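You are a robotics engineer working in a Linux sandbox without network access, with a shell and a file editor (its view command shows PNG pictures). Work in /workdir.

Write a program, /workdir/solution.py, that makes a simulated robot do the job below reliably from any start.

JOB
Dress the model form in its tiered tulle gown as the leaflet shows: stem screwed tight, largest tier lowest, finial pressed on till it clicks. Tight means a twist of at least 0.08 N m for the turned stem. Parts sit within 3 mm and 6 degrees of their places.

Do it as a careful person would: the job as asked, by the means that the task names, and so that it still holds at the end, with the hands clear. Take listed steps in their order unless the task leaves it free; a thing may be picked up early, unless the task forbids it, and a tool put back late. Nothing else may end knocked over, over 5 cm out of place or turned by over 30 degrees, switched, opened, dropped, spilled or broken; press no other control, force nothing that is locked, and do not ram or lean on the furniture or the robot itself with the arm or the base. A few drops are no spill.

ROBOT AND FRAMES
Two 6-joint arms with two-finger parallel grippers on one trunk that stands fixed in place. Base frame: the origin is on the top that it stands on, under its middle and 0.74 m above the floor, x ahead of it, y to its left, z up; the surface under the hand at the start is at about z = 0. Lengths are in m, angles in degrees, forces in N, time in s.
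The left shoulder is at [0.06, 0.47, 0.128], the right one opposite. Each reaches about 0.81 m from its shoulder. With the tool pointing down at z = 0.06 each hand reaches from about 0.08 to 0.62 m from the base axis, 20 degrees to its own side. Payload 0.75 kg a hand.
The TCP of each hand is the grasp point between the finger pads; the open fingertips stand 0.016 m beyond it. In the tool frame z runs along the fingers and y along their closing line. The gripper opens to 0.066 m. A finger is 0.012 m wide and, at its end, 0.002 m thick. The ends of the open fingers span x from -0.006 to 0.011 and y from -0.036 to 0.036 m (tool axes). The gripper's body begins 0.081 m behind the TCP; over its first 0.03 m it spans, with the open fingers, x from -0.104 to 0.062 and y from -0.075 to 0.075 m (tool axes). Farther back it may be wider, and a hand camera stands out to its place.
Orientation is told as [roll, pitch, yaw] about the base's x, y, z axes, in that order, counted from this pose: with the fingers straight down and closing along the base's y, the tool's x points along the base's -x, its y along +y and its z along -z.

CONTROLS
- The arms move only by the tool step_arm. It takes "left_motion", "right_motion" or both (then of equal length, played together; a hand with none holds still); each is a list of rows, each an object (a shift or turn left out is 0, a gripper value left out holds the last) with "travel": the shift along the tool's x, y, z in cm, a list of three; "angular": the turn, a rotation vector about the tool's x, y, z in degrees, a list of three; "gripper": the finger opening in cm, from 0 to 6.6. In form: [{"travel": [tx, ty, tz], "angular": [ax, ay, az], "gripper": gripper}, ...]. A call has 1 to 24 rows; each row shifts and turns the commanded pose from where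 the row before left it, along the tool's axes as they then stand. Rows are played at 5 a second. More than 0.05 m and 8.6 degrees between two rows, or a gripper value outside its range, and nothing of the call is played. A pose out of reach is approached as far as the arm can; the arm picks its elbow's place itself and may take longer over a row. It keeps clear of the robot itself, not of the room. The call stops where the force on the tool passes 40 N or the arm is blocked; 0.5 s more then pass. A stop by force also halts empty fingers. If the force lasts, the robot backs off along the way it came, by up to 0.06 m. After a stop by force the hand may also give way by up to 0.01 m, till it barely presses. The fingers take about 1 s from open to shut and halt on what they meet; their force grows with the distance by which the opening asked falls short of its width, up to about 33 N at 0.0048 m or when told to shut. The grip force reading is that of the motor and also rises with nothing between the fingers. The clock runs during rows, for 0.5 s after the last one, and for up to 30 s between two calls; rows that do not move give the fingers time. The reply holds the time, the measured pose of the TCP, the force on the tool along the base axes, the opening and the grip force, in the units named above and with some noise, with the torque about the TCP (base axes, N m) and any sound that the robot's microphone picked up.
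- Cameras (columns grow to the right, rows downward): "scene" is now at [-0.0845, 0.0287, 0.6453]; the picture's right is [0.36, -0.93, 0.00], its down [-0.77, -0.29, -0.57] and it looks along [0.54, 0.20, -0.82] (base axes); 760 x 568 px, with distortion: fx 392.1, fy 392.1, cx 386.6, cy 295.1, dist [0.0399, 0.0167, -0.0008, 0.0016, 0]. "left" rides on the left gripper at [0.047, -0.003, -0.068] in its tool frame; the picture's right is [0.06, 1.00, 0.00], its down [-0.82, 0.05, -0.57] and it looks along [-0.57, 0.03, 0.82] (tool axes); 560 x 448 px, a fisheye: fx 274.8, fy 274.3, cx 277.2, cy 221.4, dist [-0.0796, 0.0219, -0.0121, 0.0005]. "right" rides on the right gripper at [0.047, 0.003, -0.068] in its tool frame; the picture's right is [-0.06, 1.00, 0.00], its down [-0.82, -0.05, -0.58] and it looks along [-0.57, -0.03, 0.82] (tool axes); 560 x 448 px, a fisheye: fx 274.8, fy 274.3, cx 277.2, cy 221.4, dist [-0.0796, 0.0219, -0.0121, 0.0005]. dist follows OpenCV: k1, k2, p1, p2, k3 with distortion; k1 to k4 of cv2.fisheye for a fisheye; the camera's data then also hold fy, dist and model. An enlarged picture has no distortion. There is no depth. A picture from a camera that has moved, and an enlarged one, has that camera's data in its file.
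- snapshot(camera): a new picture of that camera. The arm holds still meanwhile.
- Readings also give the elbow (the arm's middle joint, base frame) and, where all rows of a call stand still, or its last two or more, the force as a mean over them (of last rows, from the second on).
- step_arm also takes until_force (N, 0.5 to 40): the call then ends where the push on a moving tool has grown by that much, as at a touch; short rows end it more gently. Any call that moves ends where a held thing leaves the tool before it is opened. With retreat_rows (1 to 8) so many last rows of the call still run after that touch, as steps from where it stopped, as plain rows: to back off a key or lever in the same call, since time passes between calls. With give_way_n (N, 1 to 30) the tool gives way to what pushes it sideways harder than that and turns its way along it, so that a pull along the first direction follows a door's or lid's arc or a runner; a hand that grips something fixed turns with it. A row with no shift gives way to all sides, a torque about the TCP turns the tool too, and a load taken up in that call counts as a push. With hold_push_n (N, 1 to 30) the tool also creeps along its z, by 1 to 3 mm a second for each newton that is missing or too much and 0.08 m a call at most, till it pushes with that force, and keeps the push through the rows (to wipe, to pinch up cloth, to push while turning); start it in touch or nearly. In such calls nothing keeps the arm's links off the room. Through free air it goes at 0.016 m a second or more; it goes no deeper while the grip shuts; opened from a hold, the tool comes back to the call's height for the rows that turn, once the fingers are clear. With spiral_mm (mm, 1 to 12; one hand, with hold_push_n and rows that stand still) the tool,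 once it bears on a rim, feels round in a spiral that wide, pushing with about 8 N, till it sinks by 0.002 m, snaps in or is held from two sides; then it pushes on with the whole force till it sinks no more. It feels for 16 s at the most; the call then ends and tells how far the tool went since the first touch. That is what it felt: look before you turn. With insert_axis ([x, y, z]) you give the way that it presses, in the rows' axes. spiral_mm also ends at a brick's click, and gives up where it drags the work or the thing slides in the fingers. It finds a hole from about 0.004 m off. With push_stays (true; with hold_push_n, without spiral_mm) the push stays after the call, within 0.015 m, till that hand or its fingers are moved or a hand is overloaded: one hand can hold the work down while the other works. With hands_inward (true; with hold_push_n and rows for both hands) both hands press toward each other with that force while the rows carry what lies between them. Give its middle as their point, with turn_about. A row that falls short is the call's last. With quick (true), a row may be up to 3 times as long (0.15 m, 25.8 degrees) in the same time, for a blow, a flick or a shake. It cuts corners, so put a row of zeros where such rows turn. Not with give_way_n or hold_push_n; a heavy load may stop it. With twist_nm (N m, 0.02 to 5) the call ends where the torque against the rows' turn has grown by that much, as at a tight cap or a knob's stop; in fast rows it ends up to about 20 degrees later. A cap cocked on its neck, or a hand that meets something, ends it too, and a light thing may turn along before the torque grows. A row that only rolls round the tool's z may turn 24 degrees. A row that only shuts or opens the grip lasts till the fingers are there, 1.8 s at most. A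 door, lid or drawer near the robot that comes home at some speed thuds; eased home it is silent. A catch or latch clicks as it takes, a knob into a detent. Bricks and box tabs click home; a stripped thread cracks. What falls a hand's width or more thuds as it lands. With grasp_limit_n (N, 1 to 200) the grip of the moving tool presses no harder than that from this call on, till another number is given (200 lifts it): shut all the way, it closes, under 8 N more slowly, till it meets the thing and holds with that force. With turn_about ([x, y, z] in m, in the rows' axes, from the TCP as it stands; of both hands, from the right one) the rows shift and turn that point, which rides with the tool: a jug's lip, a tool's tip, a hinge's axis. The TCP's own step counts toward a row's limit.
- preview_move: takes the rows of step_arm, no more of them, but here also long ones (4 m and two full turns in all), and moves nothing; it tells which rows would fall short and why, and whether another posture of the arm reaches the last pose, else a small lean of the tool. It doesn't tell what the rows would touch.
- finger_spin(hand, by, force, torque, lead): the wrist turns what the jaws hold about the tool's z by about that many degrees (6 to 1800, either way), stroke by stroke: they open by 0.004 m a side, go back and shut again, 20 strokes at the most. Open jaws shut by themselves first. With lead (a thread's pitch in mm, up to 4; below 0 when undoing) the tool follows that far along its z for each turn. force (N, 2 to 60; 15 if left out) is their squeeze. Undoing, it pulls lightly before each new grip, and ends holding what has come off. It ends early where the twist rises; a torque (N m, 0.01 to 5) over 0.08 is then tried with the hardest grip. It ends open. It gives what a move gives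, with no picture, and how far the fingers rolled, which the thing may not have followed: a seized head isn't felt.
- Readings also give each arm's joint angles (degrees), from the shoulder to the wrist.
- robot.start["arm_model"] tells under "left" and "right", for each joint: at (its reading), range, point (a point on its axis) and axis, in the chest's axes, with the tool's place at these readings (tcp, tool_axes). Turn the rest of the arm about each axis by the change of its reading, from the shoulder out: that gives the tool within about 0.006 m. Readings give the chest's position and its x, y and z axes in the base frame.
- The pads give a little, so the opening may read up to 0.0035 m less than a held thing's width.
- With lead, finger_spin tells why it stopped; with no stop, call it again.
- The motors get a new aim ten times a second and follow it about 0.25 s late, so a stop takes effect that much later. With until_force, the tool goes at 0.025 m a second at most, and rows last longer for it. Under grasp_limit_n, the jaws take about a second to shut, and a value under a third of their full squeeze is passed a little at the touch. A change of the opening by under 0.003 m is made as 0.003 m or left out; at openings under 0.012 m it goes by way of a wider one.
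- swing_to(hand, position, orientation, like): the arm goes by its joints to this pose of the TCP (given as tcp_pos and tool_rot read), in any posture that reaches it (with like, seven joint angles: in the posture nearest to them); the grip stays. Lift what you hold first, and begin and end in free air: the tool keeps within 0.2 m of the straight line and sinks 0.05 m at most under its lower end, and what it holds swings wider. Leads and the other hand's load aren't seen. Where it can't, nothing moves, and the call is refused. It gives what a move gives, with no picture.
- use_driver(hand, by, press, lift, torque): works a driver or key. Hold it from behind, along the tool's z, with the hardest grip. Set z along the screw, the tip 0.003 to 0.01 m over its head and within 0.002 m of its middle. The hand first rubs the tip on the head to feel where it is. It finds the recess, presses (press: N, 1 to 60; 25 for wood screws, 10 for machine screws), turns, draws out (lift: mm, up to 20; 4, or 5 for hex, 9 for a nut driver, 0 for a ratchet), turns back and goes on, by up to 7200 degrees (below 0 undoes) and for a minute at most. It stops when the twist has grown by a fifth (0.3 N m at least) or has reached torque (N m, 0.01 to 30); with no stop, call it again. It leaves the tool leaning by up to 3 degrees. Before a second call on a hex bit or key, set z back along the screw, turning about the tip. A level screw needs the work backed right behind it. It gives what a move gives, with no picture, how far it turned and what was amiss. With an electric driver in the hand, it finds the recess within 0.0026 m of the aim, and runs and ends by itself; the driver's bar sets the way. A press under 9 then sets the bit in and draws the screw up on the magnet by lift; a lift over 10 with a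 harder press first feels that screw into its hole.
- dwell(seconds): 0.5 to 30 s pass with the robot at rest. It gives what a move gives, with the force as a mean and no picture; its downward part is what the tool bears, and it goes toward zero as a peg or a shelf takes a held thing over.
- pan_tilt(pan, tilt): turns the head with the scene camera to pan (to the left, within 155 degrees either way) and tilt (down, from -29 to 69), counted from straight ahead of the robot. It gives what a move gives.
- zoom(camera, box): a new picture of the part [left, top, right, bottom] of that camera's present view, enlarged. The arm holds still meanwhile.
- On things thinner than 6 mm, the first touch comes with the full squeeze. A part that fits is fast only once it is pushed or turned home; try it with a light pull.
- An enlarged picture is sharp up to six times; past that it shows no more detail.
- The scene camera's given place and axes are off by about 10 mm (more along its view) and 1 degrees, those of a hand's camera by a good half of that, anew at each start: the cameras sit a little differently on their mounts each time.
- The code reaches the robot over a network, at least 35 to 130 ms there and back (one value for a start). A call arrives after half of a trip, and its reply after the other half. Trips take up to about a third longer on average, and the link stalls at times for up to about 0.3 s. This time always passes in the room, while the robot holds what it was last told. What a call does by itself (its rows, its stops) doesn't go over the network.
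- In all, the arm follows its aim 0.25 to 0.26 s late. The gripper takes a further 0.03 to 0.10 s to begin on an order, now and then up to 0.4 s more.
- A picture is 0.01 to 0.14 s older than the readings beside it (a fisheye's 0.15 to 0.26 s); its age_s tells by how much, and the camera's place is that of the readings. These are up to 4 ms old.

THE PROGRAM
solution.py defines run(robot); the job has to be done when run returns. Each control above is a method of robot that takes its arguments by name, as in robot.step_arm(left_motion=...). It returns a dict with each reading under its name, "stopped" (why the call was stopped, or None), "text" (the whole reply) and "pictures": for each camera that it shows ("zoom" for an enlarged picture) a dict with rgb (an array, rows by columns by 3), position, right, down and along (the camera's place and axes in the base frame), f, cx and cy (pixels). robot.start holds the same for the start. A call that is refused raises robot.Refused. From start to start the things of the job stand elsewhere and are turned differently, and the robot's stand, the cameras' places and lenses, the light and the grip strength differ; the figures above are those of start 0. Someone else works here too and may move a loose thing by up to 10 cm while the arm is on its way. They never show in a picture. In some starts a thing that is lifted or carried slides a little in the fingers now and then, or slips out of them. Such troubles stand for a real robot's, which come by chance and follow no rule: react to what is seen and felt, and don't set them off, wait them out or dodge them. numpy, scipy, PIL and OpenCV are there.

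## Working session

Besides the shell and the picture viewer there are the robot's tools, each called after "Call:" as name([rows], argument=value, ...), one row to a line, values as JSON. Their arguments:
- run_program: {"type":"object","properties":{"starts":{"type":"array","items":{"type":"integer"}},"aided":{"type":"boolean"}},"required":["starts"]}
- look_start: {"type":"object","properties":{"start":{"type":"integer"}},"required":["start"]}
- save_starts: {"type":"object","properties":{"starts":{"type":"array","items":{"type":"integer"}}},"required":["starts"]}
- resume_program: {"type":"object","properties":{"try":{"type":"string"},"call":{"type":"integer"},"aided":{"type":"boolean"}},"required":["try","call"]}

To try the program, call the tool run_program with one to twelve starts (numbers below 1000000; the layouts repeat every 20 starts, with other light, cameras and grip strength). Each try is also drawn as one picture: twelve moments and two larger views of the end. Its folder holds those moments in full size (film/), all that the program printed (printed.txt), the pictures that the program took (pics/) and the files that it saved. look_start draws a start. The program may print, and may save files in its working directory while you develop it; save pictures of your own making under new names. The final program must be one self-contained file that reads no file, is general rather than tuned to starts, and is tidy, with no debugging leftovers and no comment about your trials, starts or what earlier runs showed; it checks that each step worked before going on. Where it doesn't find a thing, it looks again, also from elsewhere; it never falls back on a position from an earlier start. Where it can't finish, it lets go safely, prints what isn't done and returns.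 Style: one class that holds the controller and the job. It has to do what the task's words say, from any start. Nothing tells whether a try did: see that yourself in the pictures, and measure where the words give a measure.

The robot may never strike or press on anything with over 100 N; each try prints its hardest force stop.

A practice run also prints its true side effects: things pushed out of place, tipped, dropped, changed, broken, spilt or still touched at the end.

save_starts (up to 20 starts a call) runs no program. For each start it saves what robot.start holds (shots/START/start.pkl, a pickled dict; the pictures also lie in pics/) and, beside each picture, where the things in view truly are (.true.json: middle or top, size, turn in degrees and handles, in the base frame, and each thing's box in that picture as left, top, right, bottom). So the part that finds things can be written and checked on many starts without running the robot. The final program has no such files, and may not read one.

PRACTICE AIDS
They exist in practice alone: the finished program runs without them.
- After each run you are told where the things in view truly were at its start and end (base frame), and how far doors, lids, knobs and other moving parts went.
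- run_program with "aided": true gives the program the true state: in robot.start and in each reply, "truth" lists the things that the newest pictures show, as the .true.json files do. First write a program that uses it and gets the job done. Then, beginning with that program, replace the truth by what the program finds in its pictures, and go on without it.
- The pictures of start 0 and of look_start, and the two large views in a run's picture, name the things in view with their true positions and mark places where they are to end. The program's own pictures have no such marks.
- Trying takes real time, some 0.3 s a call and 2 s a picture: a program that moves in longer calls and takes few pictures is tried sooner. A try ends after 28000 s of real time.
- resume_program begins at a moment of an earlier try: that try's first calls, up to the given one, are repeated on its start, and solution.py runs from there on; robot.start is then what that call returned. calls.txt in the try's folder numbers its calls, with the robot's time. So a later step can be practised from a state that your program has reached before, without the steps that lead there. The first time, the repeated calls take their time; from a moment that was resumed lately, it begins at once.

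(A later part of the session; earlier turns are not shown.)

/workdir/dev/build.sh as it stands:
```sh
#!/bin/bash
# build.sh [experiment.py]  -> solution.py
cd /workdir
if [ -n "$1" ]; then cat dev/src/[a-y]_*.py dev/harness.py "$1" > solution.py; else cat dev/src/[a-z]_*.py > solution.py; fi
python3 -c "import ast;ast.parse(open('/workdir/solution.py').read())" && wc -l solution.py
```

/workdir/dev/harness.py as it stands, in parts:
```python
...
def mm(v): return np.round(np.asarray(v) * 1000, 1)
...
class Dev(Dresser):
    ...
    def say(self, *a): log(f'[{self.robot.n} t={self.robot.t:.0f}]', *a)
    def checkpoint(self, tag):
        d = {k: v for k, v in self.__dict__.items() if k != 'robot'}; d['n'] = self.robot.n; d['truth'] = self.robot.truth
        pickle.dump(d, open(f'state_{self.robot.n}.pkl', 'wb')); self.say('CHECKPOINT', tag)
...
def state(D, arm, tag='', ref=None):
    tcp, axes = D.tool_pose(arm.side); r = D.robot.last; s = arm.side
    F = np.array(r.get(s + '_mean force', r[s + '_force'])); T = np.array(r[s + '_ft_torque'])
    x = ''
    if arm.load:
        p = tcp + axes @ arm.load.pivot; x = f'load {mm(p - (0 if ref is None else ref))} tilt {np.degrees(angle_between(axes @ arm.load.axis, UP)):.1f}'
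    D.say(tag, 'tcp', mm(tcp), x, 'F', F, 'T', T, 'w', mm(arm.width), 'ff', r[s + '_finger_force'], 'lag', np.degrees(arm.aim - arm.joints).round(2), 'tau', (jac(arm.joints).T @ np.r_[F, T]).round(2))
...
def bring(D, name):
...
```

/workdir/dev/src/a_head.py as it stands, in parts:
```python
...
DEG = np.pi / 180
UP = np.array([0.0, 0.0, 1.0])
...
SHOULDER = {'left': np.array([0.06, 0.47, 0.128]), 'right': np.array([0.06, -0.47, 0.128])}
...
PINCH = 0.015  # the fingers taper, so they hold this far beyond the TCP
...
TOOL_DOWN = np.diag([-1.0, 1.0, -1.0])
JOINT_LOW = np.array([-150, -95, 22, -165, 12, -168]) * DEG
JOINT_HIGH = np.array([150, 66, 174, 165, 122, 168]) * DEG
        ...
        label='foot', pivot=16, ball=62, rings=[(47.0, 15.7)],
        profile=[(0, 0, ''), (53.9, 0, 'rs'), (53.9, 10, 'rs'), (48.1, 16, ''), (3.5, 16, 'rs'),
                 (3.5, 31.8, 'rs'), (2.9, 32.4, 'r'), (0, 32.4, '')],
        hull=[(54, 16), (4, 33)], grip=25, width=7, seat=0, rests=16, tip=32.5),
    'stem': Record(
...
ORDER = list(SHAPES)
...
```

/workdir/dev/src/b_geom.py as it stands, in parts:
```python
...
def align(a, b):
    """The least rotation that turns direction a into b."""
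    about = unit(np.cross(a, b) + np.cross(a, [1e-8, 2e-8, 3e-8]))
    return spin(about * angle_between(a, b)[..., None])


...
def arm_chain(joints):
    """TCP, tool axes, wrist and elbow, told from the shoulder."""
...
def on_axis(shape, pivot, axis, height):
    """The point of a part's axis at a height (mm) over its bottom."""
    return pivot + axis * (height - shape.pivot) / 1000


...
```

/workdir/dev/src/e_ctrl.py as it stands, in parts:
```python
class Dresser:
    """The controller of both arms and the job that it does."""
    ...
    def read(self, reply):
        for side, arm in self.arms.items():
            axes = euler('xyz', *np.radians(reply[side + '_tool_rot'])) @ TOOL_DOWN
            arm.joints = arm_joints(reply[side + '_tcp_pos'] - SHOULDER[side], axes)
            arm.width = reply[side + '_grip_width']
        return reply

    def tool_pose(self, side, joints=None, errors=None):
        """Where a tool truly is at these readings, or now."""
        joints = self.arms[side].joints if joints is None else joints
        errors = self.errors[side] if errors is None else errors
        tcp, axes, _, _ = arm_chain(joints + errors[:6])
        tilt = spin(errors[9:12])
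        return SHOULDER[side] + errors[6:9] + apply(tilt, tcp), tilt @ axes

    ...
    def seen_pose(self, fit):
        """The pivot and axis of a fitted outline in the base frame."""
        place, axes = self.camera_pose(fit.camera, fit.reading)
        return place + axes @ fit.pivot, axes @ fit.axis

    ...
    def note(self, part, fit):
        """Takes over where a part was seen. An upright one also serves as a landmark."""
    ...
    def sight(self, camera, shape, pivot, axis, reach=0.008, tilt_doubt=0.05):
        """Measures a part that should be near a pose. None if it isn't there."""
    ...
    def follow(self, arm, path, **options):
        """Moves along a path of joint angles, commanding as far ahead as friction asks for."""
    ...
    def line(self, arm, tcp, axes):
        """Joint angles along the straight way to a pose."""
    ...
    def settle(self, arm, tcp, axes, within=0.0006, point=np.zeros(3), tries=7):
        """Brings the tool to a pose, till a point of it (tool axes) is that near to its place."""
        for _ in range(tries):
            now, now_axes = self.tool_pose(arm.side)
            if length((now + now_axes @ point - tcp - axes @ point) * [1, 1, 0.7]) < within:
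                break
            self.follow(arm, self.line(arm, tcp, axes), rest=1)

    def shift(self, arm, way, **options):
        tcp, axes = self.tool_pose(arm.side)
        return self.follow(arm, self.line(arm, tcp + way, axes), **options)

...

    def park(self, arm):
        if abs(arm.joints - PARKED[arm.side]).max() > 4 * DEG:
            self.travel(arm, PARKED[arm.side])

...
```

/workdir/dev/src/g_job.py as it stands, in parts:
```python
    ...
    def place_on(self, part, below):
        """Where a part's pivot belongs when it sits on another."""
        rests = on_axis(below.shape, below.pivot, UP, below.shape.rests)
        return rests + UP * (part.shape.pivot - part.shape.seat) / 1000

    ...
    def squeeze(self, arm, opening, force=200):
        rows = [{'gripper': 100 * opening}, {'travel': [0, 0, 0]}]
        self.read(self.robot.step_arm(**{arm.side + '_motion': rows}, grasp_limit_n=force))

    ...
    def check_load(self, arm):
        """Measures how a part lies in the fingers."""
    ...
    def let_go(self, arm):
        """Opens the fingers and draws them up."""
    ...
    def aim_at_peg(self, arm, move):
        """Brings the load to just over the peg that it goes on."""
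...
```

View /workdir/view/a.png

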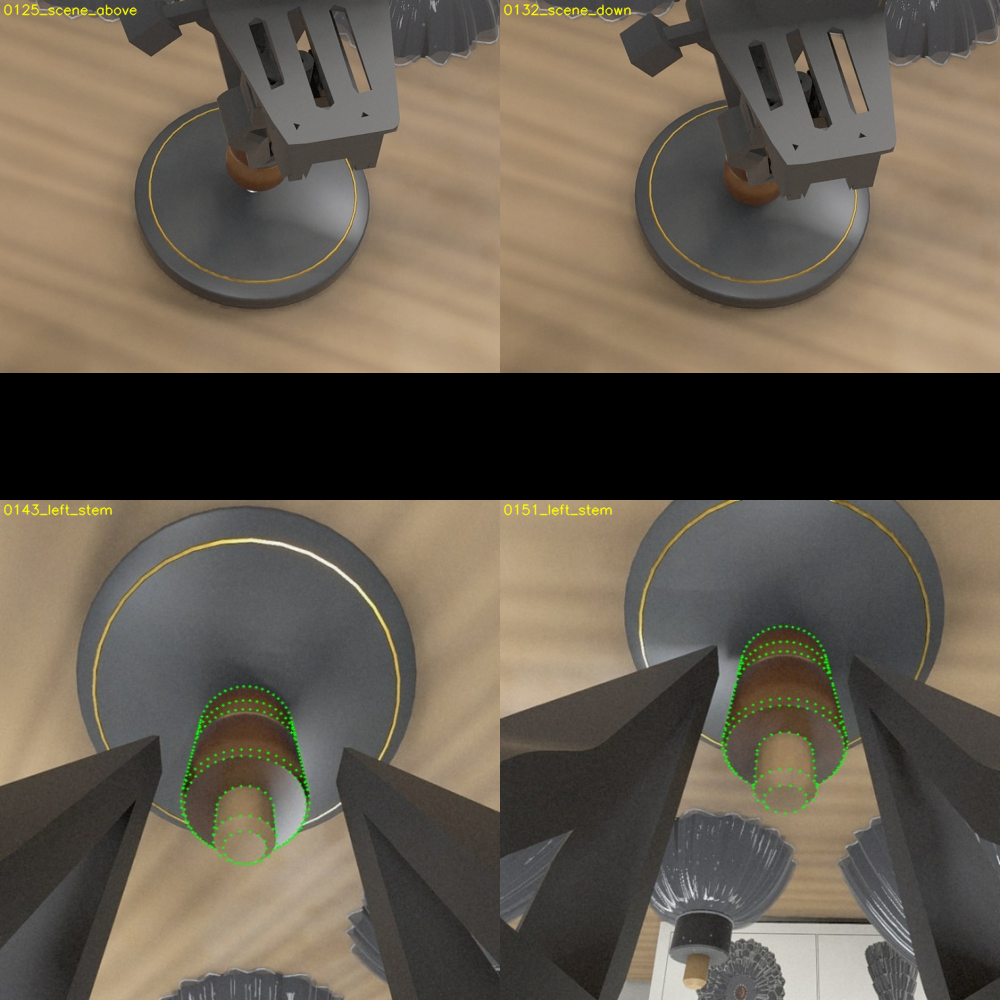

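```bash
cd /workdir; cat > dev/x4.py <<'EOF'
@guard
def run(robot):
    D = Dev(robot, '/workdir/runs/014_start0/state_133.pkl')
    arm = D.arms['left']; part = arm.load.part; home = D.place_on(part, D.tower[-1])
    D.squeeze(arm, 0.045); arm.load = None
    def meas(tag):
        fit = D.sight('left', part.shape, home + 0.005 * UP, UP, 0.008)
        state(D, arm, tag); tr = D.robot.truth
        D.say('   stem', mm(D.seen_pose(fit)[0] - home) if fit else None, 'true', tr['stem']['centre'], tr['stem']['yaw'], 'foot', tr['foot']['centre'], tr['foot']['yaw'], 'q', np.degrees(arm.joints).round(1))
        return D.seen_pose(fit)[0]
    def roll(by, step, **kw):
        n = int(np.ceil(abs(by) / step))
        r = D.read(D.robot.step_arm(left_motion=[{'angular': [0, 0, by / n]}] * n + [{'travel': [0, 0, 0]}] * 2, **kw))
        arm.aim = arm.aim + [0, 0, 0, 0, 0, by * DEG]
        return r
    roll(-135, 23)
    for i in range(4):
        p = meas('open')
        tcp, axes = D.tool_pose('left'); axes = align(axes[:, 2], -UP) @ axes
        D.settle(arm, p + PINCH * UP, axes, 0.0007, PINCH * UP); state(D, arm, 'centred')
        D.squeeze(arm, 0, 15); state(D, arm, 'shut')
        roll(270 if i < 3 else 200, 23); meas('turned')
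        if i < 3: D.squeeze(arm, 0.04); roll(-270, 23)
    D.read(D.robot.dwell(seconds=0.5)); D.checkpoint('nearly')
    for i in range(14):
        roll(6, 6); meas('fine')
EOF
dev/build.sh dev/x4.py
```

```text
1135 solution.py
```

Call:
resume_program(try="014_start0", call=133, aided=true)

```text
start 0: the program ran to its end; ended at 237 s after 72 calls; force stops 0; side effects: gown stem is still touched; picture: runs/016_start0/film.png
truly, at the start (base frame, m): model form foot middle [0.288, 0.11, 0.017], turned -93.0 degrees; hoop cage middle [0.185, -0.145, 0.038], turned 103.0 degrees; largest tulle tier middle [0.391, 0.477, 0.056], turned -140.0 degrees; large tulle tier middle [0.442, 0.234, 0.046], turned 90.0 degrees; medium tulle tier middle [0.421, -0.079, 0.04], turned -79.0 degrees; small tulle tier middle [0.444, 0.072, 0.033], turned 84.0 degrees; satin sash middle [0.279, 0.29, 0.014], turned 141.0 degrees; model bodice middle [0.134, 0.168, 0.04], turned 169.0 degrees; neck ruff middle [0.18, 0.36, 0.006], turned 26.0 degrees; pearl choker middle [0.125, 0.066, 0.004], turned -38.0 degrees; turned stem middle [0.263, 0.007, 0.014], turned 19.0 degrees; neck finial middle [0.199, 0.258, 0.01], turned -110.0 degrees; feed block middle [0.445, -0.5, 0.027], turned -90.0 degrees; rubber buffer middle [0.295, -0.418, 0.007], turned -90.0 degrees; thumb nut middle [0.445, -0.595, 0.008], turned 90.0 degrees; fluter yoke middle [0.39, -0.325, 0.014], turned -90.0 degrees
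truly, at the end (base frame, m): model form foot middle [0.287, 0.108, 0.017], turned -107.0 degrees; hoop cage middle [0.185, -0.145, 0.038], turned 103.0 degrees; largest tulle tier middle [0.391, 0.477, 0.056], turned -140.0 degrees; large tulle tier middle [0.442, 0.234, 0.046], turned 90.0 degrees; medium tulle tier middle [0.421, -0.079, 0.04], turned -79.0 degrees; small tulle tier middle [0.444, 0.072, 0.033], turned 84.0 degrees; satin sash middle [0.279, 0.29, 0.014], turned 141.0 degrees; model bodice middle [0.134, 0.168, 0.04], turned 169.0 degrees; neck ruff middle [0.18, 0.36, 0.006], turned 26.0 degrees; pearl choker middle [0.125, 0.066, 0.004], turned -38.0 degrees; turned stem middle [0.287, 0.108, 0.046], turned -32.0 degrees; neck finial middle [0.199, 0.258, 0.01], turned -110.0 degrees; rubber buffer middle [0.295, -0.418, 0.007], turned -90.0 degrees; feed block middle [0.445, -0.5, 0.027], turned -90.0 degrees; half bearing middle [0.22, -0.418, 0.008], turned -90.0 degrees; rubber buffer middle [0.295, -0.362, 0.007], turned -90.0 degrees
```

```bash
cd /workdir; cat runs/016_start0/dev.log | grep -v " fit " | sed 's/ tau.*//' | cut -c1-220
```

```text
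[136 t=163] open tcp [297.5 105.7  54.4]  F [ 0.47 -1.05  1.17] T [0.13 0.08 0.05] w 44.5 ff 0.1 lag [ 0.08 -0.22  0.35 -0.57 -0.27 -0.22]
[136 t=163]    stem [-0.5 -0.5  8.3] true [0.288, 0.11, 0.05] -32.0 foot [0.288, 0.11, 0.017] -93.0 q [ -56.7   21.7   94.1    1.8   68.3 -131.6]
[138 t=165] centred tcp [296.9 105.1  65.7]  F [-0.1 -0.1 -2.6] T [-0.09 -0.06 -0.01] w 44.5 ff 0.1 lag [ 0.38 -2.1  -0.01 -0.78 -0.05  0.46]
[139 t=167] shut tcp [296.8 105.1  66.4]  F [-0.46 -0.19 -1.02] T [-0.05 -0.09  0.02] w 26.7 ff 12.7 lag [ 0.33 -2.04  0.05 -0.62 -0.18  0.54]
[141 t=170] turned tcp [296.9 105.6  66.5]  F [-0.6  -0.98 -3.02] T [0.03 0.07 0.02] w 26.7 ff 12.5 lag [ 0.25 -2.02  0.03 -0.53 -0.27  0.82]
[141 t=170]    stem [0.3 0.4 7.6] true [0.289, 0.11, 0.049] 61.0 foot [0.289, 0.11, 0.017] -100.0 q [-56.8  20.5  93.5   1.8  69.7 137.4]
[144 t=175] open tcp [298.4 105.1  68.4]  F [ 0.59 -1.23 -1.37] T [ 0.04 -0.02 -0.03] w 39.7 ff 0.1 lag [ 0.19 -1.89  0.24 -0.7  -0.29  0.22]
[144 t=175]    stem [-0.1 -0.1  7.3] true [0.289, 0.11, 0.049] 61.0 foot [0.289, 0.11, 0.017] -100.0 q [ -56.7   20.4   93.3    2.    69.7 -132. ]
[147 t=178] centred tcp [297.5 104.9  64.2]  F [-1.8  2.1 -0.7] T [ 0.13  0.04 -0.03] w 39.7 ff 0.1 lag [ 0.25 -0.53 -0.13 -0.83 -0.56  0.58]
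[148 t=180] shut tcp [296.4 102.9  65.4]  F [-3.07  2.49  1.21] T [ 0.08  0.12 -0.03] w 26.7 ff 12.7 lag [ 0.38 -0.46  0.01 -0.5  -0.5   0.48]
[150 t=183] turned tcp [299.4 102.4  64.8]  F [ 0.1  -1.52 -0.65] T [ 0.1  -0.07  0.01] w 26.5 ff 16.5 lag [ 0.14 -0.6   0.1  -0.63 -0.02  0.52]
[150 t=183]    stem [-0.3 -1.8  6.6] true [0.288, 0.108, 0.048] 159.0 foot [0.288, 0.108, 0.017] -105.0 q [-56.7  20.8  93.3   1.9  68.7 138.1]
[153 t=188] open tcp [299.6 102.6  64.8]  F [ 0.26 -0.28  0.58] T [ 0.12  0.01 -0.03] w 40.3 ff 0.1 lag [ 0.12 -0.58  0.07 -0.65  0.    0.16]
[153 t=188]    stem [-0.5 -2.2  6.6] true [0.288, 0.108, 0.048] 159.0 foot [0.288, 0.108, 0.017] -105.0 q [ -56.7   20.8   93.3    1.9   68.7 -131.6]
[160 t=195] centred tcp [297.3 103.3  65.3]  F [ 2.3 -2.2 -1.6] T [0.02 0.   0.02] w 40.3 ff 0.1 lag [-0.07 -2.22  0.56 -0.84 -0.39  0.51]
[161 t=197] shut tcp [296.2 102.5  66.7]  F [ 1.77 -2.63 -0.28] T [ 0.08  0.04 -0.01] w 26.9 ff 13.0 lag [ 0.06 -2.01  0.51 -0.74 -0.35  0.6 ]
[163 t=200] turned tcp [295.3 103.3  66.2]  F [ 1.9  -3.03 -0.97] T [0.08 0.04 0.02] w 26.9 ff 13.2 lag [ 0.08 -1.89  0.21 -0.66 -0.26  0.82]
[163 t=200]    stem [-1.7 -1.3  5.5] true [0.287, 0.108, 0.047] -110.0 foot [0.287, 0.108, 0.017] -107.0 q [-57.2  20.4  93.7   2.   69.  137.7]
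[166 t=206] open tcp [295.5 103.   66.8]  F [ 1.31 -1.7  -1.57] T [-0.1  -0.04 -0.03] w 39.9 ff 0.1 lag [ 0.11 -1.77  0.16 -0.75 -0.09  0.35]
[166 t=206]    stem [-2.1 -1.9  5.7] true [0.287, 0.108, 0.047] -110.0 foot [0.287, 0.108, 0.017] -107.0 q [ -57.2   20.3   93.8    2.1   68.9 -131.9]
[173 t=213] centred tcp [295.2 104.   63.7]  F [-1.4  2.9  0.5] T [ 0.07  0.03 -0.02] w 39.9 ff 0.0 lag [-0.04 -0.   -0.11 -0.67 -0.53  0.81]
[174 t=214] shut tcp [295.  103.5  62.9]  F [-2.2   4.43  0.41] T [-0.05  0.   -0.06] w 26.5 ff 16.0 lag [ 0.06 -0.15 -0.04 -0.77 -0.52  0.65]
[176 t=217] turned tcp [294.9 103.2  62.6]  F [-2.48  3.62  1.42] T [ 0.13 -0.01 -0.03] w 26.5 ff 16.7 lag [ 0.05 -0.26  0.08 -0.65 -0.62  0.93]
[176 t=217]    stem [-2.4 -1.4  5.2] true [0.287, 0.108, 0.047] 51.0 foot [0.287, 0.108, 0.017] -107.0 q [-57.4  20.9  93.6   2.3  69.1  67.9]
[177 t=218] CHECKPOINT nearly
[179 t=220] fine tcp [294.9 103.1  62.7]  F [-4.25  6.15  0.02] T [-0.13 -0.12  0.05] w 26.5 ff 16.4 lag [ 0.06 -0.25  0.07 -0.66 -0.58  0.84]
[179 t=220]    stem [-2.3 -1.5  5.2] true [0.287, 0.108, 0.047] 45.0 foot [0.287, 0.108, 0.017] -107.0 q [-57.4  20.9  93.6   2.3  69.   74. ]
[181 t=221] fine tcp [294.9 103.1  62.6]  F [-4.25  6.35  0.18] T [-0.16 -0.14  0.  ] w 26.5 ff 16.2 lag [ 0.07 -0.31  0.15 -0.68 -0.7   0.56]
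[181 t=221]    stem [-2.2 -1.5  5.2] true [0.287, 0.108, 0.047] 39.0 foot [0.287, 0.108, 0.017] -107.0 q [-57.4  21.   93.5   2.3  69.2  80.3]
[183 t=222] fine tcp [294.9 103.1  62.5]  F [-3.03  4.42  1.22] T [-0.09 -0.08  0.06] w 26.5 ff 16.0 lag [ 0.04 -0.34  0.18 -0.63 -0.73  0.61]
[183 t=222]    stem [-2.1 -1.5  5.1] true [0.287, 0.108, 0.047] 33.0 foot [0.287, 0.108, 0.017] -107.0 q [-57.3  21.   93.5   2.3  69.2  86.2]
[185 t=224] fine tcp [294.9 103.   62.5]  F [-4.16  5.77  0.55] T [-0.14 -0.12  0.02] w 26.5 ff 15.5 lag [ 0.09 -0.34  0.18 -0.72 -0.71  0.69]
[185 t=224]    stem [-1.9 -1.5  5.5] true [0.287, 0.108, 0.047] 27.0 foot [0.287, 0.108, 0.017] -107.0 q [-57.4  21.   93.5   2.4  69.2  92.1]
[187 t=225] fine tcp [294.9 103.   62.5]  F [-3.89  6.13  0.55] T [-0.19 -0.12  0.05] w 26.5 ff 15.6 lag [ 0.05 -0.35  0.2  -0.63 -0.74  0.59]
[187 t=225]    stem [-1.8 -1.7  5.2] true [0.287, 0.108, 0.047] 21.0 foot [0.287, 0.108, 0.017] -107.0 q [-57.4  21.   93.5   2.3  69.2  98.2]
[189 t=226] fine tcp [294.8 103.1  62.4]  F [-2.35  3.09  7.92] T [0.18 0.06 0.  ] w 26.5 ff 16.1 lag [ 0.05 -0.32  0.13 -0.63 -0.67  0.89]
[189 t=226]    stem [-1.8 -1.8  4.6] true [0.287, 0.108, 0.046] 16.0 foot [0.287, 0.108, 0.017] -107.0 q [-57.4  21.   93.6   2.3  69.1 103.9]
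[191 t=227] fine tcp [294.8 103.   62.4]  F [-3.64  6.19  1.34] T [-0.13 -0.07  0.04] w 26.5 ff 16.8 lag [ 0.08 -0.33  0.15 -0.66 -0.68  0.91]
[191 t=227]    stem [-1.6 -1.8  5. ] true [0.287, 0.108, 0.046] 10.0 foot [0.287, 0.108, 0.017] -107.0 q [-57.4  21.   93.6   2.3  69.1 109.9]
[193 t=229] fine tcp [294.8 103.   62.3]  F [-2.52  4.95  3.  ] T [0.1  0.02 0.06] w 26.5 ff 15.7 lag [ 0.11 -0.35  0.15 -0.75 -0.68  0.66]
[193 t=229]    stem [-1.8 -1.9  4.8] true [0.287, 0.108, 0.046] 3.0 foot [0.287, 0.108, 0.017] -107.0 q [-57.4  21.   93.5   2.4  69.1 116.1]
[195 t=230] fine tcp [294.8 103.   62.3]  F [-2.87  4.87  2.77] T [-0.11 -0.1   0.02] w 26.5 ff 15.6 lag [ 0.08 -0.37  0.18 -0.67 -0.72  0.98]
[195 t=230]    stem [-1.9 -2.1  4.9] true [0.287, 0.108, 0.046] -2.0 foot [0.287, 0.108, 0.017] -107.0 q [-57.4  21.   93.5   2.3  69.2 121.8]
[197 t=231] fine tcp [294.8 103.   62.3]  F [-3.72  5.94  1.13] T [-0.21 -0.04  0.05] w 26.5 ff 16.4 lag [ 0.12 -0.37  0.18 -0.76 -0.72  0.84]
[197 t=231]    stem [-1.6 -2.   5. ] true [0.287, 0.108, 0.046] -8.0 foot [0.287, 0.108, 0.017] -107.0 q [-57.4  21.   93.5   2.4  69.2 128. ]
[199 t=233] fine tcp [294.8 103.   62.2]  F [-2.35  4.46  4.25] T [0.11 0.09 0.  ] w 26.5 ff 16.1 lag [ 0.1  -0.39  0.2  -0.71 -0.74  0.78]
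[199 t=233]    stem [-1.6 -2.2  5.2] true [0.287, 0.108, 0.046] -14.0 foot [0.287, 0.108, 0.017] -107.0 q [-57.4  21.1  93.5   2.3  69.2 134. ]
[201 t=234] fine tcp [294.9 103.1  62.2]  F [-1.97  4.11  4.74] T [0.23 0.14 0.01] w 26.5 ff 15.8 lag [ 0.1  -0.39  0.19 -0.75 -0.74  0.89]
[201 t=234]    stem [-2.  -2.3  5.1] true [0.287, 0.108, 0.046] -20.0 foot [0.287, 0.108, 0.017] -107.0 q [-57.4  21.1  93.5   2.4  69.2 139.9]
[203 t=235] fine tcp [294.9 103.1  62.2]  F [-1.43  3.02  6.8 ] T [0.21 0.   0.02] w 26.5 ff 15.6 lag [ 0.07 -0.33  0.1  -0.68 -0.61  0.52]
[203 t=235]    stem [-1.6 -2.2  4.8] true [0.287, 0.108, 0.046] -26.0 foot [0.287, 0.108, 0.017] -107.0 q [-57.4  21.   93.6   2.3  69.1 146.3]
[205 t=237] fine tcp [295.  103.1  62.2]  F [-2.76  3.89  1.05] T [-0.13 -0.05  0.04] w 26.5 ff 15.9 lag [ 0.05 -0.36  0.16 -0.66 -0.67  0.98]
[205 t=237]    stem [-1.8 -2.2  4.9] true [0.287, 0.108, 0.046] -32.0 foot [0.287, 0.108, 0.017] -107.0 q [-57.4  21.   93.5   2.3  69.1 151.8]
```

```bash
cd /workdir; cat > dev/x5.py <<'EOF'
@guard
def run(robot):
    D = Dev(robot, '/workdir/runs/016_start0/state_177.pkl')
    arm = D.arms['left']; part = D.parts['stem']; home = D.place_on(part, D.tower[-1])
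    def meas(tag):
        fit = D.sight('left', part.shape, home + 0.005 * UP, UP, 0.008)
        state(D, arm, tag); tr = D.robot.truth
        D.say('   stem', mm(D.seen_pose(fit)[0] - home) if fit else None, 'true', tr['stem']['centre'], tr['stem']['yaw'], 'foot', tr['foot']['centre'], tr['foot']['yaw'], 'q', np.degrees(arm.joints).round(1))
        return D.seen_pose(fit)[0]
    def roll(by, step, **kw):
        n = int(np.ceil(abs(by) / step))
        r = D.read(D.robot.step_arm(left_motion=[{'angular': [0, 0, by / n]}] * n + [{'travel': [0, 0, 0]}] * 2, **kw))
        arm.aim = arm.aim + [0, 0, 0, 0, 0, by * DEG]
        return r
    roll(84, 23); D.squeeze(arm, 0.04); roll(-150, 23)
    p = meas('open')
    tcp, axes = D.tool_pose('left'); axes = align(axes[:, 2], -UP) @ axes
    D.settle(arm, p + PINCH * UP, axes, 0.0007, PINCH * UP); state(D, arm, 'centred')
    D.squeeze(arm, 0, 15); state(D, arm, 'shut')
    for i in range(16):
        roll(4, 6); meas('fine')
        D.say('  Tz', np.mean([D.robot.dwell(seconds=0.5)['left_ft_torque'][2] for _ in range(4)]))
EOF
dev/build.sh dev/x5.py
```

```text
1131 solution.py
```

Call:
resume_program(try="016_start0", call=177, aided=true)

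```text
start 0: the program ran to its end; ended at 322 s after 108 calls; force stops 0; side effects: gown stem is still touched; picture: runs/017_start0/film.png
truly, at the start (base frame, m): model form foot middle [0.288, 0.11, 0.017], turned -93.0 degrees; hoop cage middle [0.185, -0.145, 0.038], turned 103.0 degrees; largest tulle tier middle [0.391, 0.477, 0.056], turned -140.0 degrees; large tulle tier middle [0.442, 0.234, 0.046], turned 90.0 degrees; medium tulle tier middle [0.421, -0.079, 0.04], turned -79.0 degrees; small tulle tier middle [0.444, 0.072, 0.033], turned 84.0 degrees; satin sash middle [0.279, 0.29, 0.014], turned 141.0 degrees; model bodice middle [0.134, 0.168, 0.04], turned 169.0 degrees; neck ruff middle [0.18, 0.36, 0.006], turned 26.0 degrees; pearl choker middle [0.125, 0.066, 0.004], turned -38.0 degrees; turned stem middle [0.263, 0.007, 0.014], turned 19.0 degrees; neck finial middle [0.199, 0.258, 0.01], turned -110.0 degrees; feed block middle [0.445, -0.5, 0.027], turned -90.0 degrees; rubber buffer middle [0.295, -0.418, 0.007], turned -90.0 degrees; thumb nut middle [0.445, -0.595, 0.008], turned 90.0 degrees; fluter yoke middle [0.39, -0.325, 0.014], turned -90.0 degrees
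truly, at the end (base frame, m): model form foot middle [0.287, 0.108, 0.017], turned -108.0 degrees; hoop cage middle [0.185, -0.145, 0.038], turned 103.0 degrees; largest tulle tier middle [0.391, 0.477, 0.056], turned -140.0 degrees; large tulle tier middle [0.442, 0.234, 0.046], turned 90.0 degrees; medium tulle tier middle [0.421, -0.079, 0.04], turned -79.0 degrees; small tulle tier middle [0.444, 0.072, 0.033], turned 84.0 degrees; satin sash middle [0.279, 0.29, 0.014], turned 141.0 degrees; model bodice middle [0.134, 0.168, 0.04], turned 169.0 degrees; neck ruff middle [0.18, 0.36, 0.006], turned 26.0 degrees; pearl choker middle [0.125, 0.066, 0.004], turned -38.0 degrees; turned stem middle [0.287, 0.108, 0.046], turned -61.0 degrees; neck finial middle [0.199, 0.258, 0.01], turned -110.0 degrees; rubber buffer middle [0.295, -0.418, 0.007], turned -90.0 degrees; feed block middle [0.445, -0.5, 0.027], turned -90.0 degrees; half bearing middle [0.22, -0.418, 0.008], turned -90.0 degrees; rubber buffer middle [0.295, -0.362, 0.007], turned -90.0 degrees
```

```bash
cd /workdir; cat runs/017_start0/dev.log | grep -v " fit " | sed 's/ tau.*//; s/^\[[0-9]* t=[0-9]*\]//; s/tcp \[[^]]*\]//' | cut -c1-220 | tr -s ' '
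```

```text
 open F [-1.33 2.58 -0.21] T [-0.02 -0.07 -0.03] w 39.5 ff 0.0 lag [ 0.13 -0.38 0.15 -0.74 -0.23 0.11]
 stem [-2.5 -1.7 5.1] true [0.287, 0.108, 0.046] -33.0 foot [0.287, 0.108, 0.017] -107.0 q [-57.4 21.1 93.5 2.4 68.7 2.7]
 centred F [-1.7 4.1 -0.7] T [-0.02 -0.03 -0.07] w 39.5 ff 0.0 lag [-0.05 0.06 -0.34 -0.87 -0.06 0.13]
 shut F [-2.02 4.17 -0.17] T [-0.05 -0.2 -0.02] w 26.5 ff 16.2 lag [ 0.02 -0.01 -0.25 -0.73 -0.1 0.56]
 fine F [-2.57 5.69 0.3 ] T [-0.04 -0.17 0.06] w 26.5 ff 16.3 lag [-0.01 -0.01 -0.24 -0.68 -0.1 0.91]
 stem [-2.6 -1.6 4.8] true [0.287, 0.108, 0.046] -37.0 foot [0.287, 0.108, 0.017] -107.0 q [-57.3 21. 94. 2.2 68.8 6.4]
 Tz 0.05
 fine F [-1.7 4.16 0.81] T [-0.04 -0.15 0.06] w 26.5 ff 16.1 lag [ 0.03 -0.08 -0.16 -0.79 -0.19 0.89]
 stem [-2.3 -1.8 4.6] true [0.287, 0.108, 0.046] -41.0 foot [0.287, 0.108, 0.017] -107.0 q [-57.4 21.1 93.9 2.3 68.9 10.4]
 Tz 0.065
 fine F [-1.83 3.49 1.53] T [ 0. -0.12 0.07] w 26.5 ff 16.0 lag [ 0.02 -0.16 -0.03 -0.79 -0.36 1.19]
 stem [-2.4 -1.7 4.6] true [0.287, 0.108, 0.046] -44.0 foot [0.287, 0.108, 0.017] -107.0 q [-57.4 21.2 93.7 2.4 69.1 14.1]
 Tz 0.0725
 fine F [-1.91 3.37 1.33] T [ 0.01 -0.12 0.11] w 26.5 ff 16.5 lag [ 0.01 -0.21 0.05 -0.81 -0.42 1.2 ]
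 stem [-2.3 -1.5 4.3] true [0.287, 0.108, 0.046] -48.0 foot [0.287, 0.108, 0.017] -107.0 q [-57.3 21.2 93.7 2.4 69.1 18.1]
 Tz 0.06749999999999999
 fine F [-1.61 3.48 1.92] T [ 0.02 -0.06 0.17] w 26.5 ff 15.6 lag [ 0.03 -0.24 0.08 -0.86 -0.47 1.05]
 stem [-2.3 -2.1 4.5] true [0.287, 0.108, 0.046] -52.0 foot [0.287, 0.108, 0.017] -107.0 q [-57.4 21.3 93.6 2.4 69.2 22.2]
 Tz 0.09999999999999999
 fine F [-1.59 3.3 2.39] T [ 0.05 -0.03 0.17] w 26.5 ff 16.2 lag [ 0.03 -0.25 0.1 -0.85 -0.45 1.35]
 stem [-2.2 -1.9 4.6] true [0.287, 0.108, 0.046] -55.0 foot [0.287, 0.108, 0.017] -107.0 q [-57.4 21.3 93.6 2.4 69.2 25.9]
 Tz 0.1125
 fine F [-2.01 3.68 0.92] T [-0.03 -0.17 0.16] w 26.5 ff 16.2 lag [ 0.03 -0.27 0.13 -0.86 -0.46 1.47]
 stem [-2.2 -2.2 4.7] true [0.287, 0.108, 0.046] -59.0 foot [0.287, 0.108, 0.017] -108.0 q [-57.4 21.3 93.6 2.4 69.2 29.8]
 Tz 0.08
 fine F [-1.14 2.1 0.07] T [ 0.02 -0.08 0.24] w 26.7 ff 16.7 lag [-0.06 -0.33 0.22 -0.66 -0.5 1.23]
 stem [-2. -2.1 4.3] true [0.287, 0.108, 0.046] -60.0 foot [0.287, 0.108, 0.017] -108.0 q [-57.3 21.3 93.5 2.2 69.2 34. ]
 Tz 0.1625
 fine F [-0.55 2. -0.16] T [ 0.03 -0.01 0.24] w 26.9 ff 17.4 lag [-0.08 -0.45 0.42 -0.61 -0.69 1.39]
 stem [-2. -2.1 4.4] true [0.287, 0.108, 0.046] -60.0 foot [0.287, 0.108, 0.017] -108.0 q [-57.3 21.5 93.3 2.2 69.4 37.9]
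 Tz 0.17
 fine F [-0.99 1.73 0.17] T [ 0.02 -0.01 0.18] w 26.9 ff 17.3 lag [-0.08 -0.47 0.46 -0.61 -0.68 1.31]
 stem [-2.2 -2.1 4.3] true [0.287, 0.108, 0.046] -60.0 foot [0.287, 0.108, 0.017] -108.0 q [-57.3 21.5 93.3 2.2 69.4 42. ]
 Tz 0.1225
 fine F [-0.1 0.07 1.52] T [0.08 0.06 0.15] w 26.7 ff 16.5 lag [-0.07 -0.49 0.49 -0.6 -0.7 1.52]
 stem [-2.2 -2.1 4.7] true [0.287, 0.108, 0.046] -60.0 foot [0.287, 0.108, 0.017] -108.0 q [-57.3 21.5 93.2 2.2 69.4 45.7]
 Tz 0.1
 fine F [-0.22 -0.3 3.39] T [0.09 0.06 0.14] w 26.7 ff 16.4 lag [-0.01 -0.4 0.36 -0.64 -0.51 1.1 ]
 stem [-2.1 -2.1 4.7] true [0.287, 0.108, 0.046] -60.0 foot [0.287, 0.108, 0.017] -108.0 q [-57.3 21.4 93.4 2.2 69.2 50.2]
 Tz 0.07
 fine F [-0.75 -1.36 4.72] T [0.14 0.06 0.2 ] w 26.5 ff 15.6 lag [-0. -0.41 0.36 -0.51 -0.36 1.47]
 stem [-2. -1.8 4.8] true [0.287, 0.108, 0.046] -60.0 foot [0.287, 0.108, 0.017] -108.0 q [-57.3 21.4 93.4 2.1 69.1 53.8]
 Tz 0.165
 fine F [-1.32 1.24 -0.12] T [-0.06 -0.1 0.27] w 26.5 ff 16.0 lag [ 0.01 -0.37 0.3 -0.57 -0.32 1.81]
 stem [-2.1 -2.1 4.6] true [0.287, 0.108, 0.046] -60.0 foot [0.287, 0.108, 0.017] -108.0 q [-57.3 21.4 93.4 2.1 69. 57.5]
 Tz 0.2425
 fine F [-0.68 -1.18 5.03] T [0.1 0.06 0.25] w 26.7 ff 16.5 lag [ 0.02 -0.41 0.32 -0.45 -0.27 1.37]
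 stem [-1.9 -2. 4.7] true [0.287, 0.108, 0.046] -61.0 foot [0.287, 0.108, 0.017] -108.0 q [-57.4 21.4 93.4 2. 69. 61.9]
 Tz 0.21
 fine F [-2.23 1.84 1.48] T [-0.13 -0.01 0.22] w 26.9 ff 17.3 lag [ 0.02 -0.39 0.29 -0.44 -0.22 1.37]
 stem [-1.8 -1.7 4.8] true [0.287, 0.108, 0.046] -61.0 foot [0.287, 0.108, 0.017] -108.0 q [-57.4 21.4 93.4 2. 68.9 65.9]
 Tz 0.19000000000000003
```

```bash
cd /workdir; python3 - <<'EOF'
s=open('dev/src/a_head.py').read()
s=s.replace("(48.1, 16, ''), (3.5, 16, 'rs')","(48.1, 16, ''), (3.5, 20, 's')").replace("hull=[(54, 16), (4, 33)], grip=25, width=7, seat=0, rests=16","hull=[(54, 20), (4, 33)], grip=25, width=7, seat=0, rests=20")
open('dev/src/a_head.py','w').write(s)
EOF
cat >> dev/harness.py <<'EOF'
_settle = Dresser.settle
def settle_logged(self, arm, tcp, axes, within=0.0006, point=np.zeros(3), tries=7):
    errs = []
    for _ in range(tries + 1):
        n = self.robot.n; now, na = self.tool_pose(arm.side); errs.append(mm(now + na @ point - tcp - axes @ point).tolist())
        if len(errs) > tries: break
        _settle(self, arm, tcp, axes, within, point, 1)
        if self.robot.n == n: break
    self.say('   settle', mm(within), errs[1:])
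if os.environ.get('X') is None: Dev.settle = settle_logged
EOF
cat > dev/x6.py <<'EOF'
@guard
def run(robot):
    D = Dev(robot, '/workdir/runs/016_start0/state_177.pkl')
    arm = D.arms['left']; part = D.parts['stem']; home = D.place_on(part, D.tower[-1])
    arm.load = None
    D.squeeze(arm, 0.045); D.shift(arm, 0.04 * UP, rest=2)
    D.tower.append(part); part.mark = None; part.pivot = home
    D.note(part, D.sight('left', part.shape, home, UP, 0.008))
    for name in ORDER[2:-1]:
        D.read(D.robot.dwell(seconds=0.5)); D.checkpoint('before ' + name)
        arm, move = bring(D, name); part = arm.load.part; below = D.tower[-1]
        tcp, axes, depth = D.aim_at_peg(arm, move); home = D.place_on(part, below)
        state(D, arm, 'above', home)
        for i in range(16):
            z = D.tool_pose(arm.side)[0][2]
            r = D.follow(arm, D.line(arm, np.r_[tcp[:2], z - 0.0025], axes), rest=2); state(D, arm, 'down', home)
            if r[arm.side + '_mean force'][2] > 6.5: break
        D.check_load(arm); state(D, arm, 'seen', home)
        D.let_go(arm); D.tower.append(part)
        fit = D.sight(arm.side, part.shape, part.pivot, UP, 0.01); D.note(part, fit)
        D.say('PLACED', name, mm(part.pivot - home), D.robot.truth[name], 'rests z below', mm(on_axis(below.shape, below.pivot, UP, below.shape.rests)[2]), 'base z', mm(on_axis(part.shape, part.pivot, UP, 0)[2]))
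    D.read(D.robot.dwell(seconds=0.5)); D.checkpoint('before finial')
EOF
dev/build.sh dev/x6.py
```

```text
1141 solution.py
```

Call:
resume_program(try="017_start0", call=285, aided=true)

```text
start 0: the program ran to its end; ended at 331 s after 5 calls; force stops 0; side effects: none; picture: runs/018_start0/film.png
truly, at the start (base frame, m): model form foot middle [0.288, 0.11, 0.017], turned -93.0 degrees; hoop cage middle [0.185, -0.145, 0.038], turned 103.0 degrees; largest tulle tier middle [0.391, 0.477, 0.056], turned -140.0 degrees; large tulle tier middle [0.442, 0.234, 0.046], turned 90.0 degrees; medium tulle tier middle [0.421, -0.079, 0.04], turned -79.0 degrees; small tulle tier middle [0.444, 0.072, 0.033], turned 84.0 degrees; satin sash middle [0.279, 0.29, 0.014], turned 141.0 degrees; model bodice middle [0.134, 0.168, 0.04], turned 169.0 degrees; neck ruff middle [0.18, 0.36, 0.006], turned 26.0 degrees; pearl choker middle [0.125, 0.066, 0.004], turned -38.0 degrees; turned stem middle [0.263, 0.007, 0.014], turned 19.0 degrees; neck finial middle [0.199, 0.258, 0.01], turned -110.0 degrees; feed block middle [0.445, -0.5, 0.027], turned -90.0 degrees; rubber buffer middle [0.295, -0.418, 0.007], turned -90.0 degrees; thumb nut middle [0.445, -0.595, 0.008], turned 90.0 degrees; fluter yoke middle [0.39, -0.325, 0.014], turned -90.0 degrees
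truly, at the end (base frame, m): model form foot middle [0.287, 0.108, 0.017], turned -108.0 degrees; hoop cage middle [0.185, -0.145, 0.038], turned 103.0 degrees; largest tulle tier middle [0.391, 0.477, 0.056], turned -140.0 degrees; large tulle tier middle [0.442, 0.234, 0.046], turned 90.0 degrees; medium tulle tier middle [0.421, -0.079, 0.04], turned -79.0 degrees; small tulle tier middle [0.444, 0.072, 0.033], turned 84.0 degrees; model bodice middle [0.134, 0.168, 0.04], turned 169.0 degrees; pearl choker middle [0.125, 0.066, 0.004], turned -38.0 degrees; turned stem middle [0.287, 0.108, 0.046], turned -61.0 degrees; neck finial middle [0.199, 0.258, 0.01], turned -110.0 degrees; half bearing middle [0.22, -0.25, 0.008], turned -90.0 degrees; double bearing middle [0.295, -0.25, 0.015], turned -90.0 degrees; half bearing middle [0.22, -0.306, 0.008], turned -90.0 degrees; double bearing middle [0.295, -0.306, 0.015], turned -90.0 degrees; rubber buffer middle [0.295, -0.418, 0.007], turned -90.0 degrees; half bearing middle [0.22, -0.362, 0.008], turned -90.0 degrees
~~~~~~~~~~~^^^^^^^^^^^^^^^^^^^^^^^^^^^^^^^^^^^^^^^^^^^^^^^^^^^^^^^^^^^^^^^^^^^^^^^^^^^^^^^^
  File "solution.py", line 742, in travel
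    self.follow(arm, best[1], rest=2, **options)
    ~~~~~~~~~~~^^^^^^^^^^^^^^^^^^^^^^^^^^^^^^^^^
  File "solution.py", line 681, in follow
    reply = self.play(arm, aims, **options)
  File "solution.py", line 662, in play
    raise Setback(f"the {arm.side} arm stopped: {reply['stopped'] or 'out of reach'}")
<run_path>.Setback: the left arm stopped: out of reach
```

```bash
cd /workdir; cat runs/018_start0/dev.log | head -20| cut -c1-700
```

```text
[180 t=325]   fit left stem reach 0.008 power 0.53 at [295.5 103.3  47. ] moved [-2.  -2.2  1. ] tilt 0.0 dtilt 0.0 dist 0.122 cpu 0.05
[181 t=326] CHECKPOINT before cage
[181 t=326] MOVE cage left final [295.5 103.3  79. ] [0. 0. 1.] take [ 0.2198 -0.262  -0.9397] put [ 0.171  -0.2962 -0.9397] cpu 0.0
   [182] step_arm NOTE left hand out of reach, approached as far as the arm can: row 20 (row 20: the arm is stretched; short by 0.011 m and 1.0 degrees)
Traceback (most recent call last):
  File "solution.py", line 1077, in g
    try: f(robot)
         ~^^^^^^^
  File "solution.py", line 1130, in run
    arm, move = bring(D, name); part = arm.load.part; below = D.tower[-1]
                ~~~~~^^^^^^^^^
  File "solution.py", line 1107, in bring
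    D.pick(arm, part, move.take); state(D, arm, 'picked')
    ~~~~~~^^^^^^^^^^^^^^^^^^^^^^
  File "solution.py", line 907, in pick
    self.travel(arm, self.joints_for(arm.side, tcp + 0.05 * UP, axes), grip=self.opening(part))
    ~~~~~~~~~~~^^^^^^^^^^^^^^^^^^^^^^^^^^^^^^^^^^^^^^^^^^^^^^^^^^^^^^^^^^^^^^^^^^^^^^^^^^^^^^^^
  File "solution.py", line 742, in travel
    self.follow(arm, best[1], rest=2, **options)
    ~~~~~~~~~~~^^^^^^^^^^^^^^^^^^^^^^^^^^^^^^^^^
```

```bash
cd /workdir; sed -i 's/JOINT_LOW = np.array(\[-150, -95, 22,/JOINT_LOW = np.array([-150, -95, 34,/' dev/src/a_head.py
python3 - <<'EOF'
s=open('/workdir/dev/src/e_ctrl.py').read()
s=s.replace('''    def park(self, arm):''','''    def realign(self, arm):
        """Commands the pose that an arm has, so that its command is known again."""
        tcp, axes, _, _ = arm_chain(arm.joints + arm.sag)
        turn = Rotation.from_matrix(axes @ TOOL_DOWN).as_euler('xyz', degrees=True)
        like = np.degrees(np.insert(arm.joints, 2, 0))
        arm.aim = arm.joints + arm.sag
        self.read(self.robot.swing_to(hand=arm.side, position=(SHOULDER[arm.side] + tcp).tolist(),
                                      orientation=turn.tolist(), like=like.tolist()))

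    def park(self, arm):''')
open('/workdir/dev/src/e_ctrl.py','w').write(s)
s=open('/workdir/dev/x6.py').read()
s=s.replace("D.shift(arm, 0.04 * UP, rest=2)","D.shift(arm, 0.04 * UP, rest=2); state(D, arm, 'pre'); D.realign(arm); state(D, arm, 'realigned'); D.robot.n += 108")
open('/workdir/dev/x6.py','w').write(s)
EOF
dev/build.sh dev/x6.py
```

```text
1150 solution.py
```

Call:
resume_program(try="017_start0", call=285, aided=true)

```text
start 0: the program ran to its end; ended at 443 s after 96 calls; force stops 0; side effects: none; picture: runs/019_start0/film.png
truly, at the start (base frame, m): model form foot middle [0.288, 0.11, 0.017], turned -93.0 degrees; hoop cage middle [0.185, -0.145, 0.038], turned 103.0 degrees; largest tulle tier middle [0.391, 0.477, 0.056], turned -140.0 degrees; large tulle tier middle [0.442, 0.234, 0.046], turned 90.0 degrees; medium tulle tier middle [0.421, -0.079, 0.04], turned -79.0 degrees; small tulle tier middle [0.444, 0.072, 0.033], turned 84.0 degrees; satin sash middle [0.279, 0.29, 0.014], turned 141.0 degrees; model bodice middle [0.134, 0.168, 0.04], turned 169.0 degrees; neck ruff middle [0.18, 0.36, 0.006], turned 26.0 degrees; pearl choker middle [0.125, 0.066, 0.004], turned -38.0 degrees; turned stem middle [0.263, 0.007, 0.014], turned 19.0 degrees; neck finial middle [0.199, 0.258, 0.01], turned -110.0 degrees; feed block middle [0.445, -0.5, 0.027], turned -90.0 degrees; rubber buffer middle [0.295, -0.418, 0.007], turned -90.0 degrees; thumb nut middle [0.445, -0.595, 0.008], turned 90.0 degrees; fluter yoke middle [0.39, -0.325, 0.014], turned -90.0 degrees
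truly, at the end (base frame, m): model form foot middle [0.287, 0.108, 0.017], turned -108.0 degrees; hoop cage middle [0.287, 0.107, 0.058], turned 124.0 degrees; largest tulle tier middle [0.287, 0.107, 0.062], turned 160.0 degrees; large tulle tier middle [0.287, 0.107, 0.094], turned 40.0 degrees; medium tulle tier middle [0.37, -0.084, 0.04], turned -79.0 degrees; small tulle tier middle [0.444, 0.072, 0.033], turned 84.0 degrees; satin sash middle [0.279, 0.29, 0.014], turned 141.0 degrees; model bodice middle [0.134, 0.168, 0.04], turned 169.0 degrees; neck ruff middle [0.18, 0.36, 0.006], turned 26.0 degrees; pearl choker middle [0.125, 0.066, 0.004], turned -38.0 degrees; turned stem middle [0.287, 0.108, 0.046], turned -61.0 degrees; neck finial middle [0.199, 0.258, 0.01], turned -110.0 degrees; double bearing middle [0.295, -0.25, 0.015], turned -90.0 degrees; fluter yoke middle [0.39, -0.325, 0.014], turned -90.0 degrees; double bearing middle [0.295, -0.306, 0.015], turned -90.0 degrees; half bearing middle [0.22, -0.25, 0.008], turned -90.0 degrees
solution.py", line 1086, in g
    try: f(robot)
         ~^^^^^^^
  File "solution.py", line 1139, in run
    arm, move = bring(D, name); part = arm.load.part; below = D.tower[-1]
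                ~~~~~^^^^^^^^^
  File "solution.py", line 1116, in bring
    D.pick(arm, part, move.take); state(D, arm, 'picked')
    ~~~~~~^^^^^^^^^^^^^^^^^^^^^^
  File "solution.py", line 919, in pick
    raise Setback(f'the {shape.label} is not where it was')
<run_path>.Setback: the medium tier is not where it was
```

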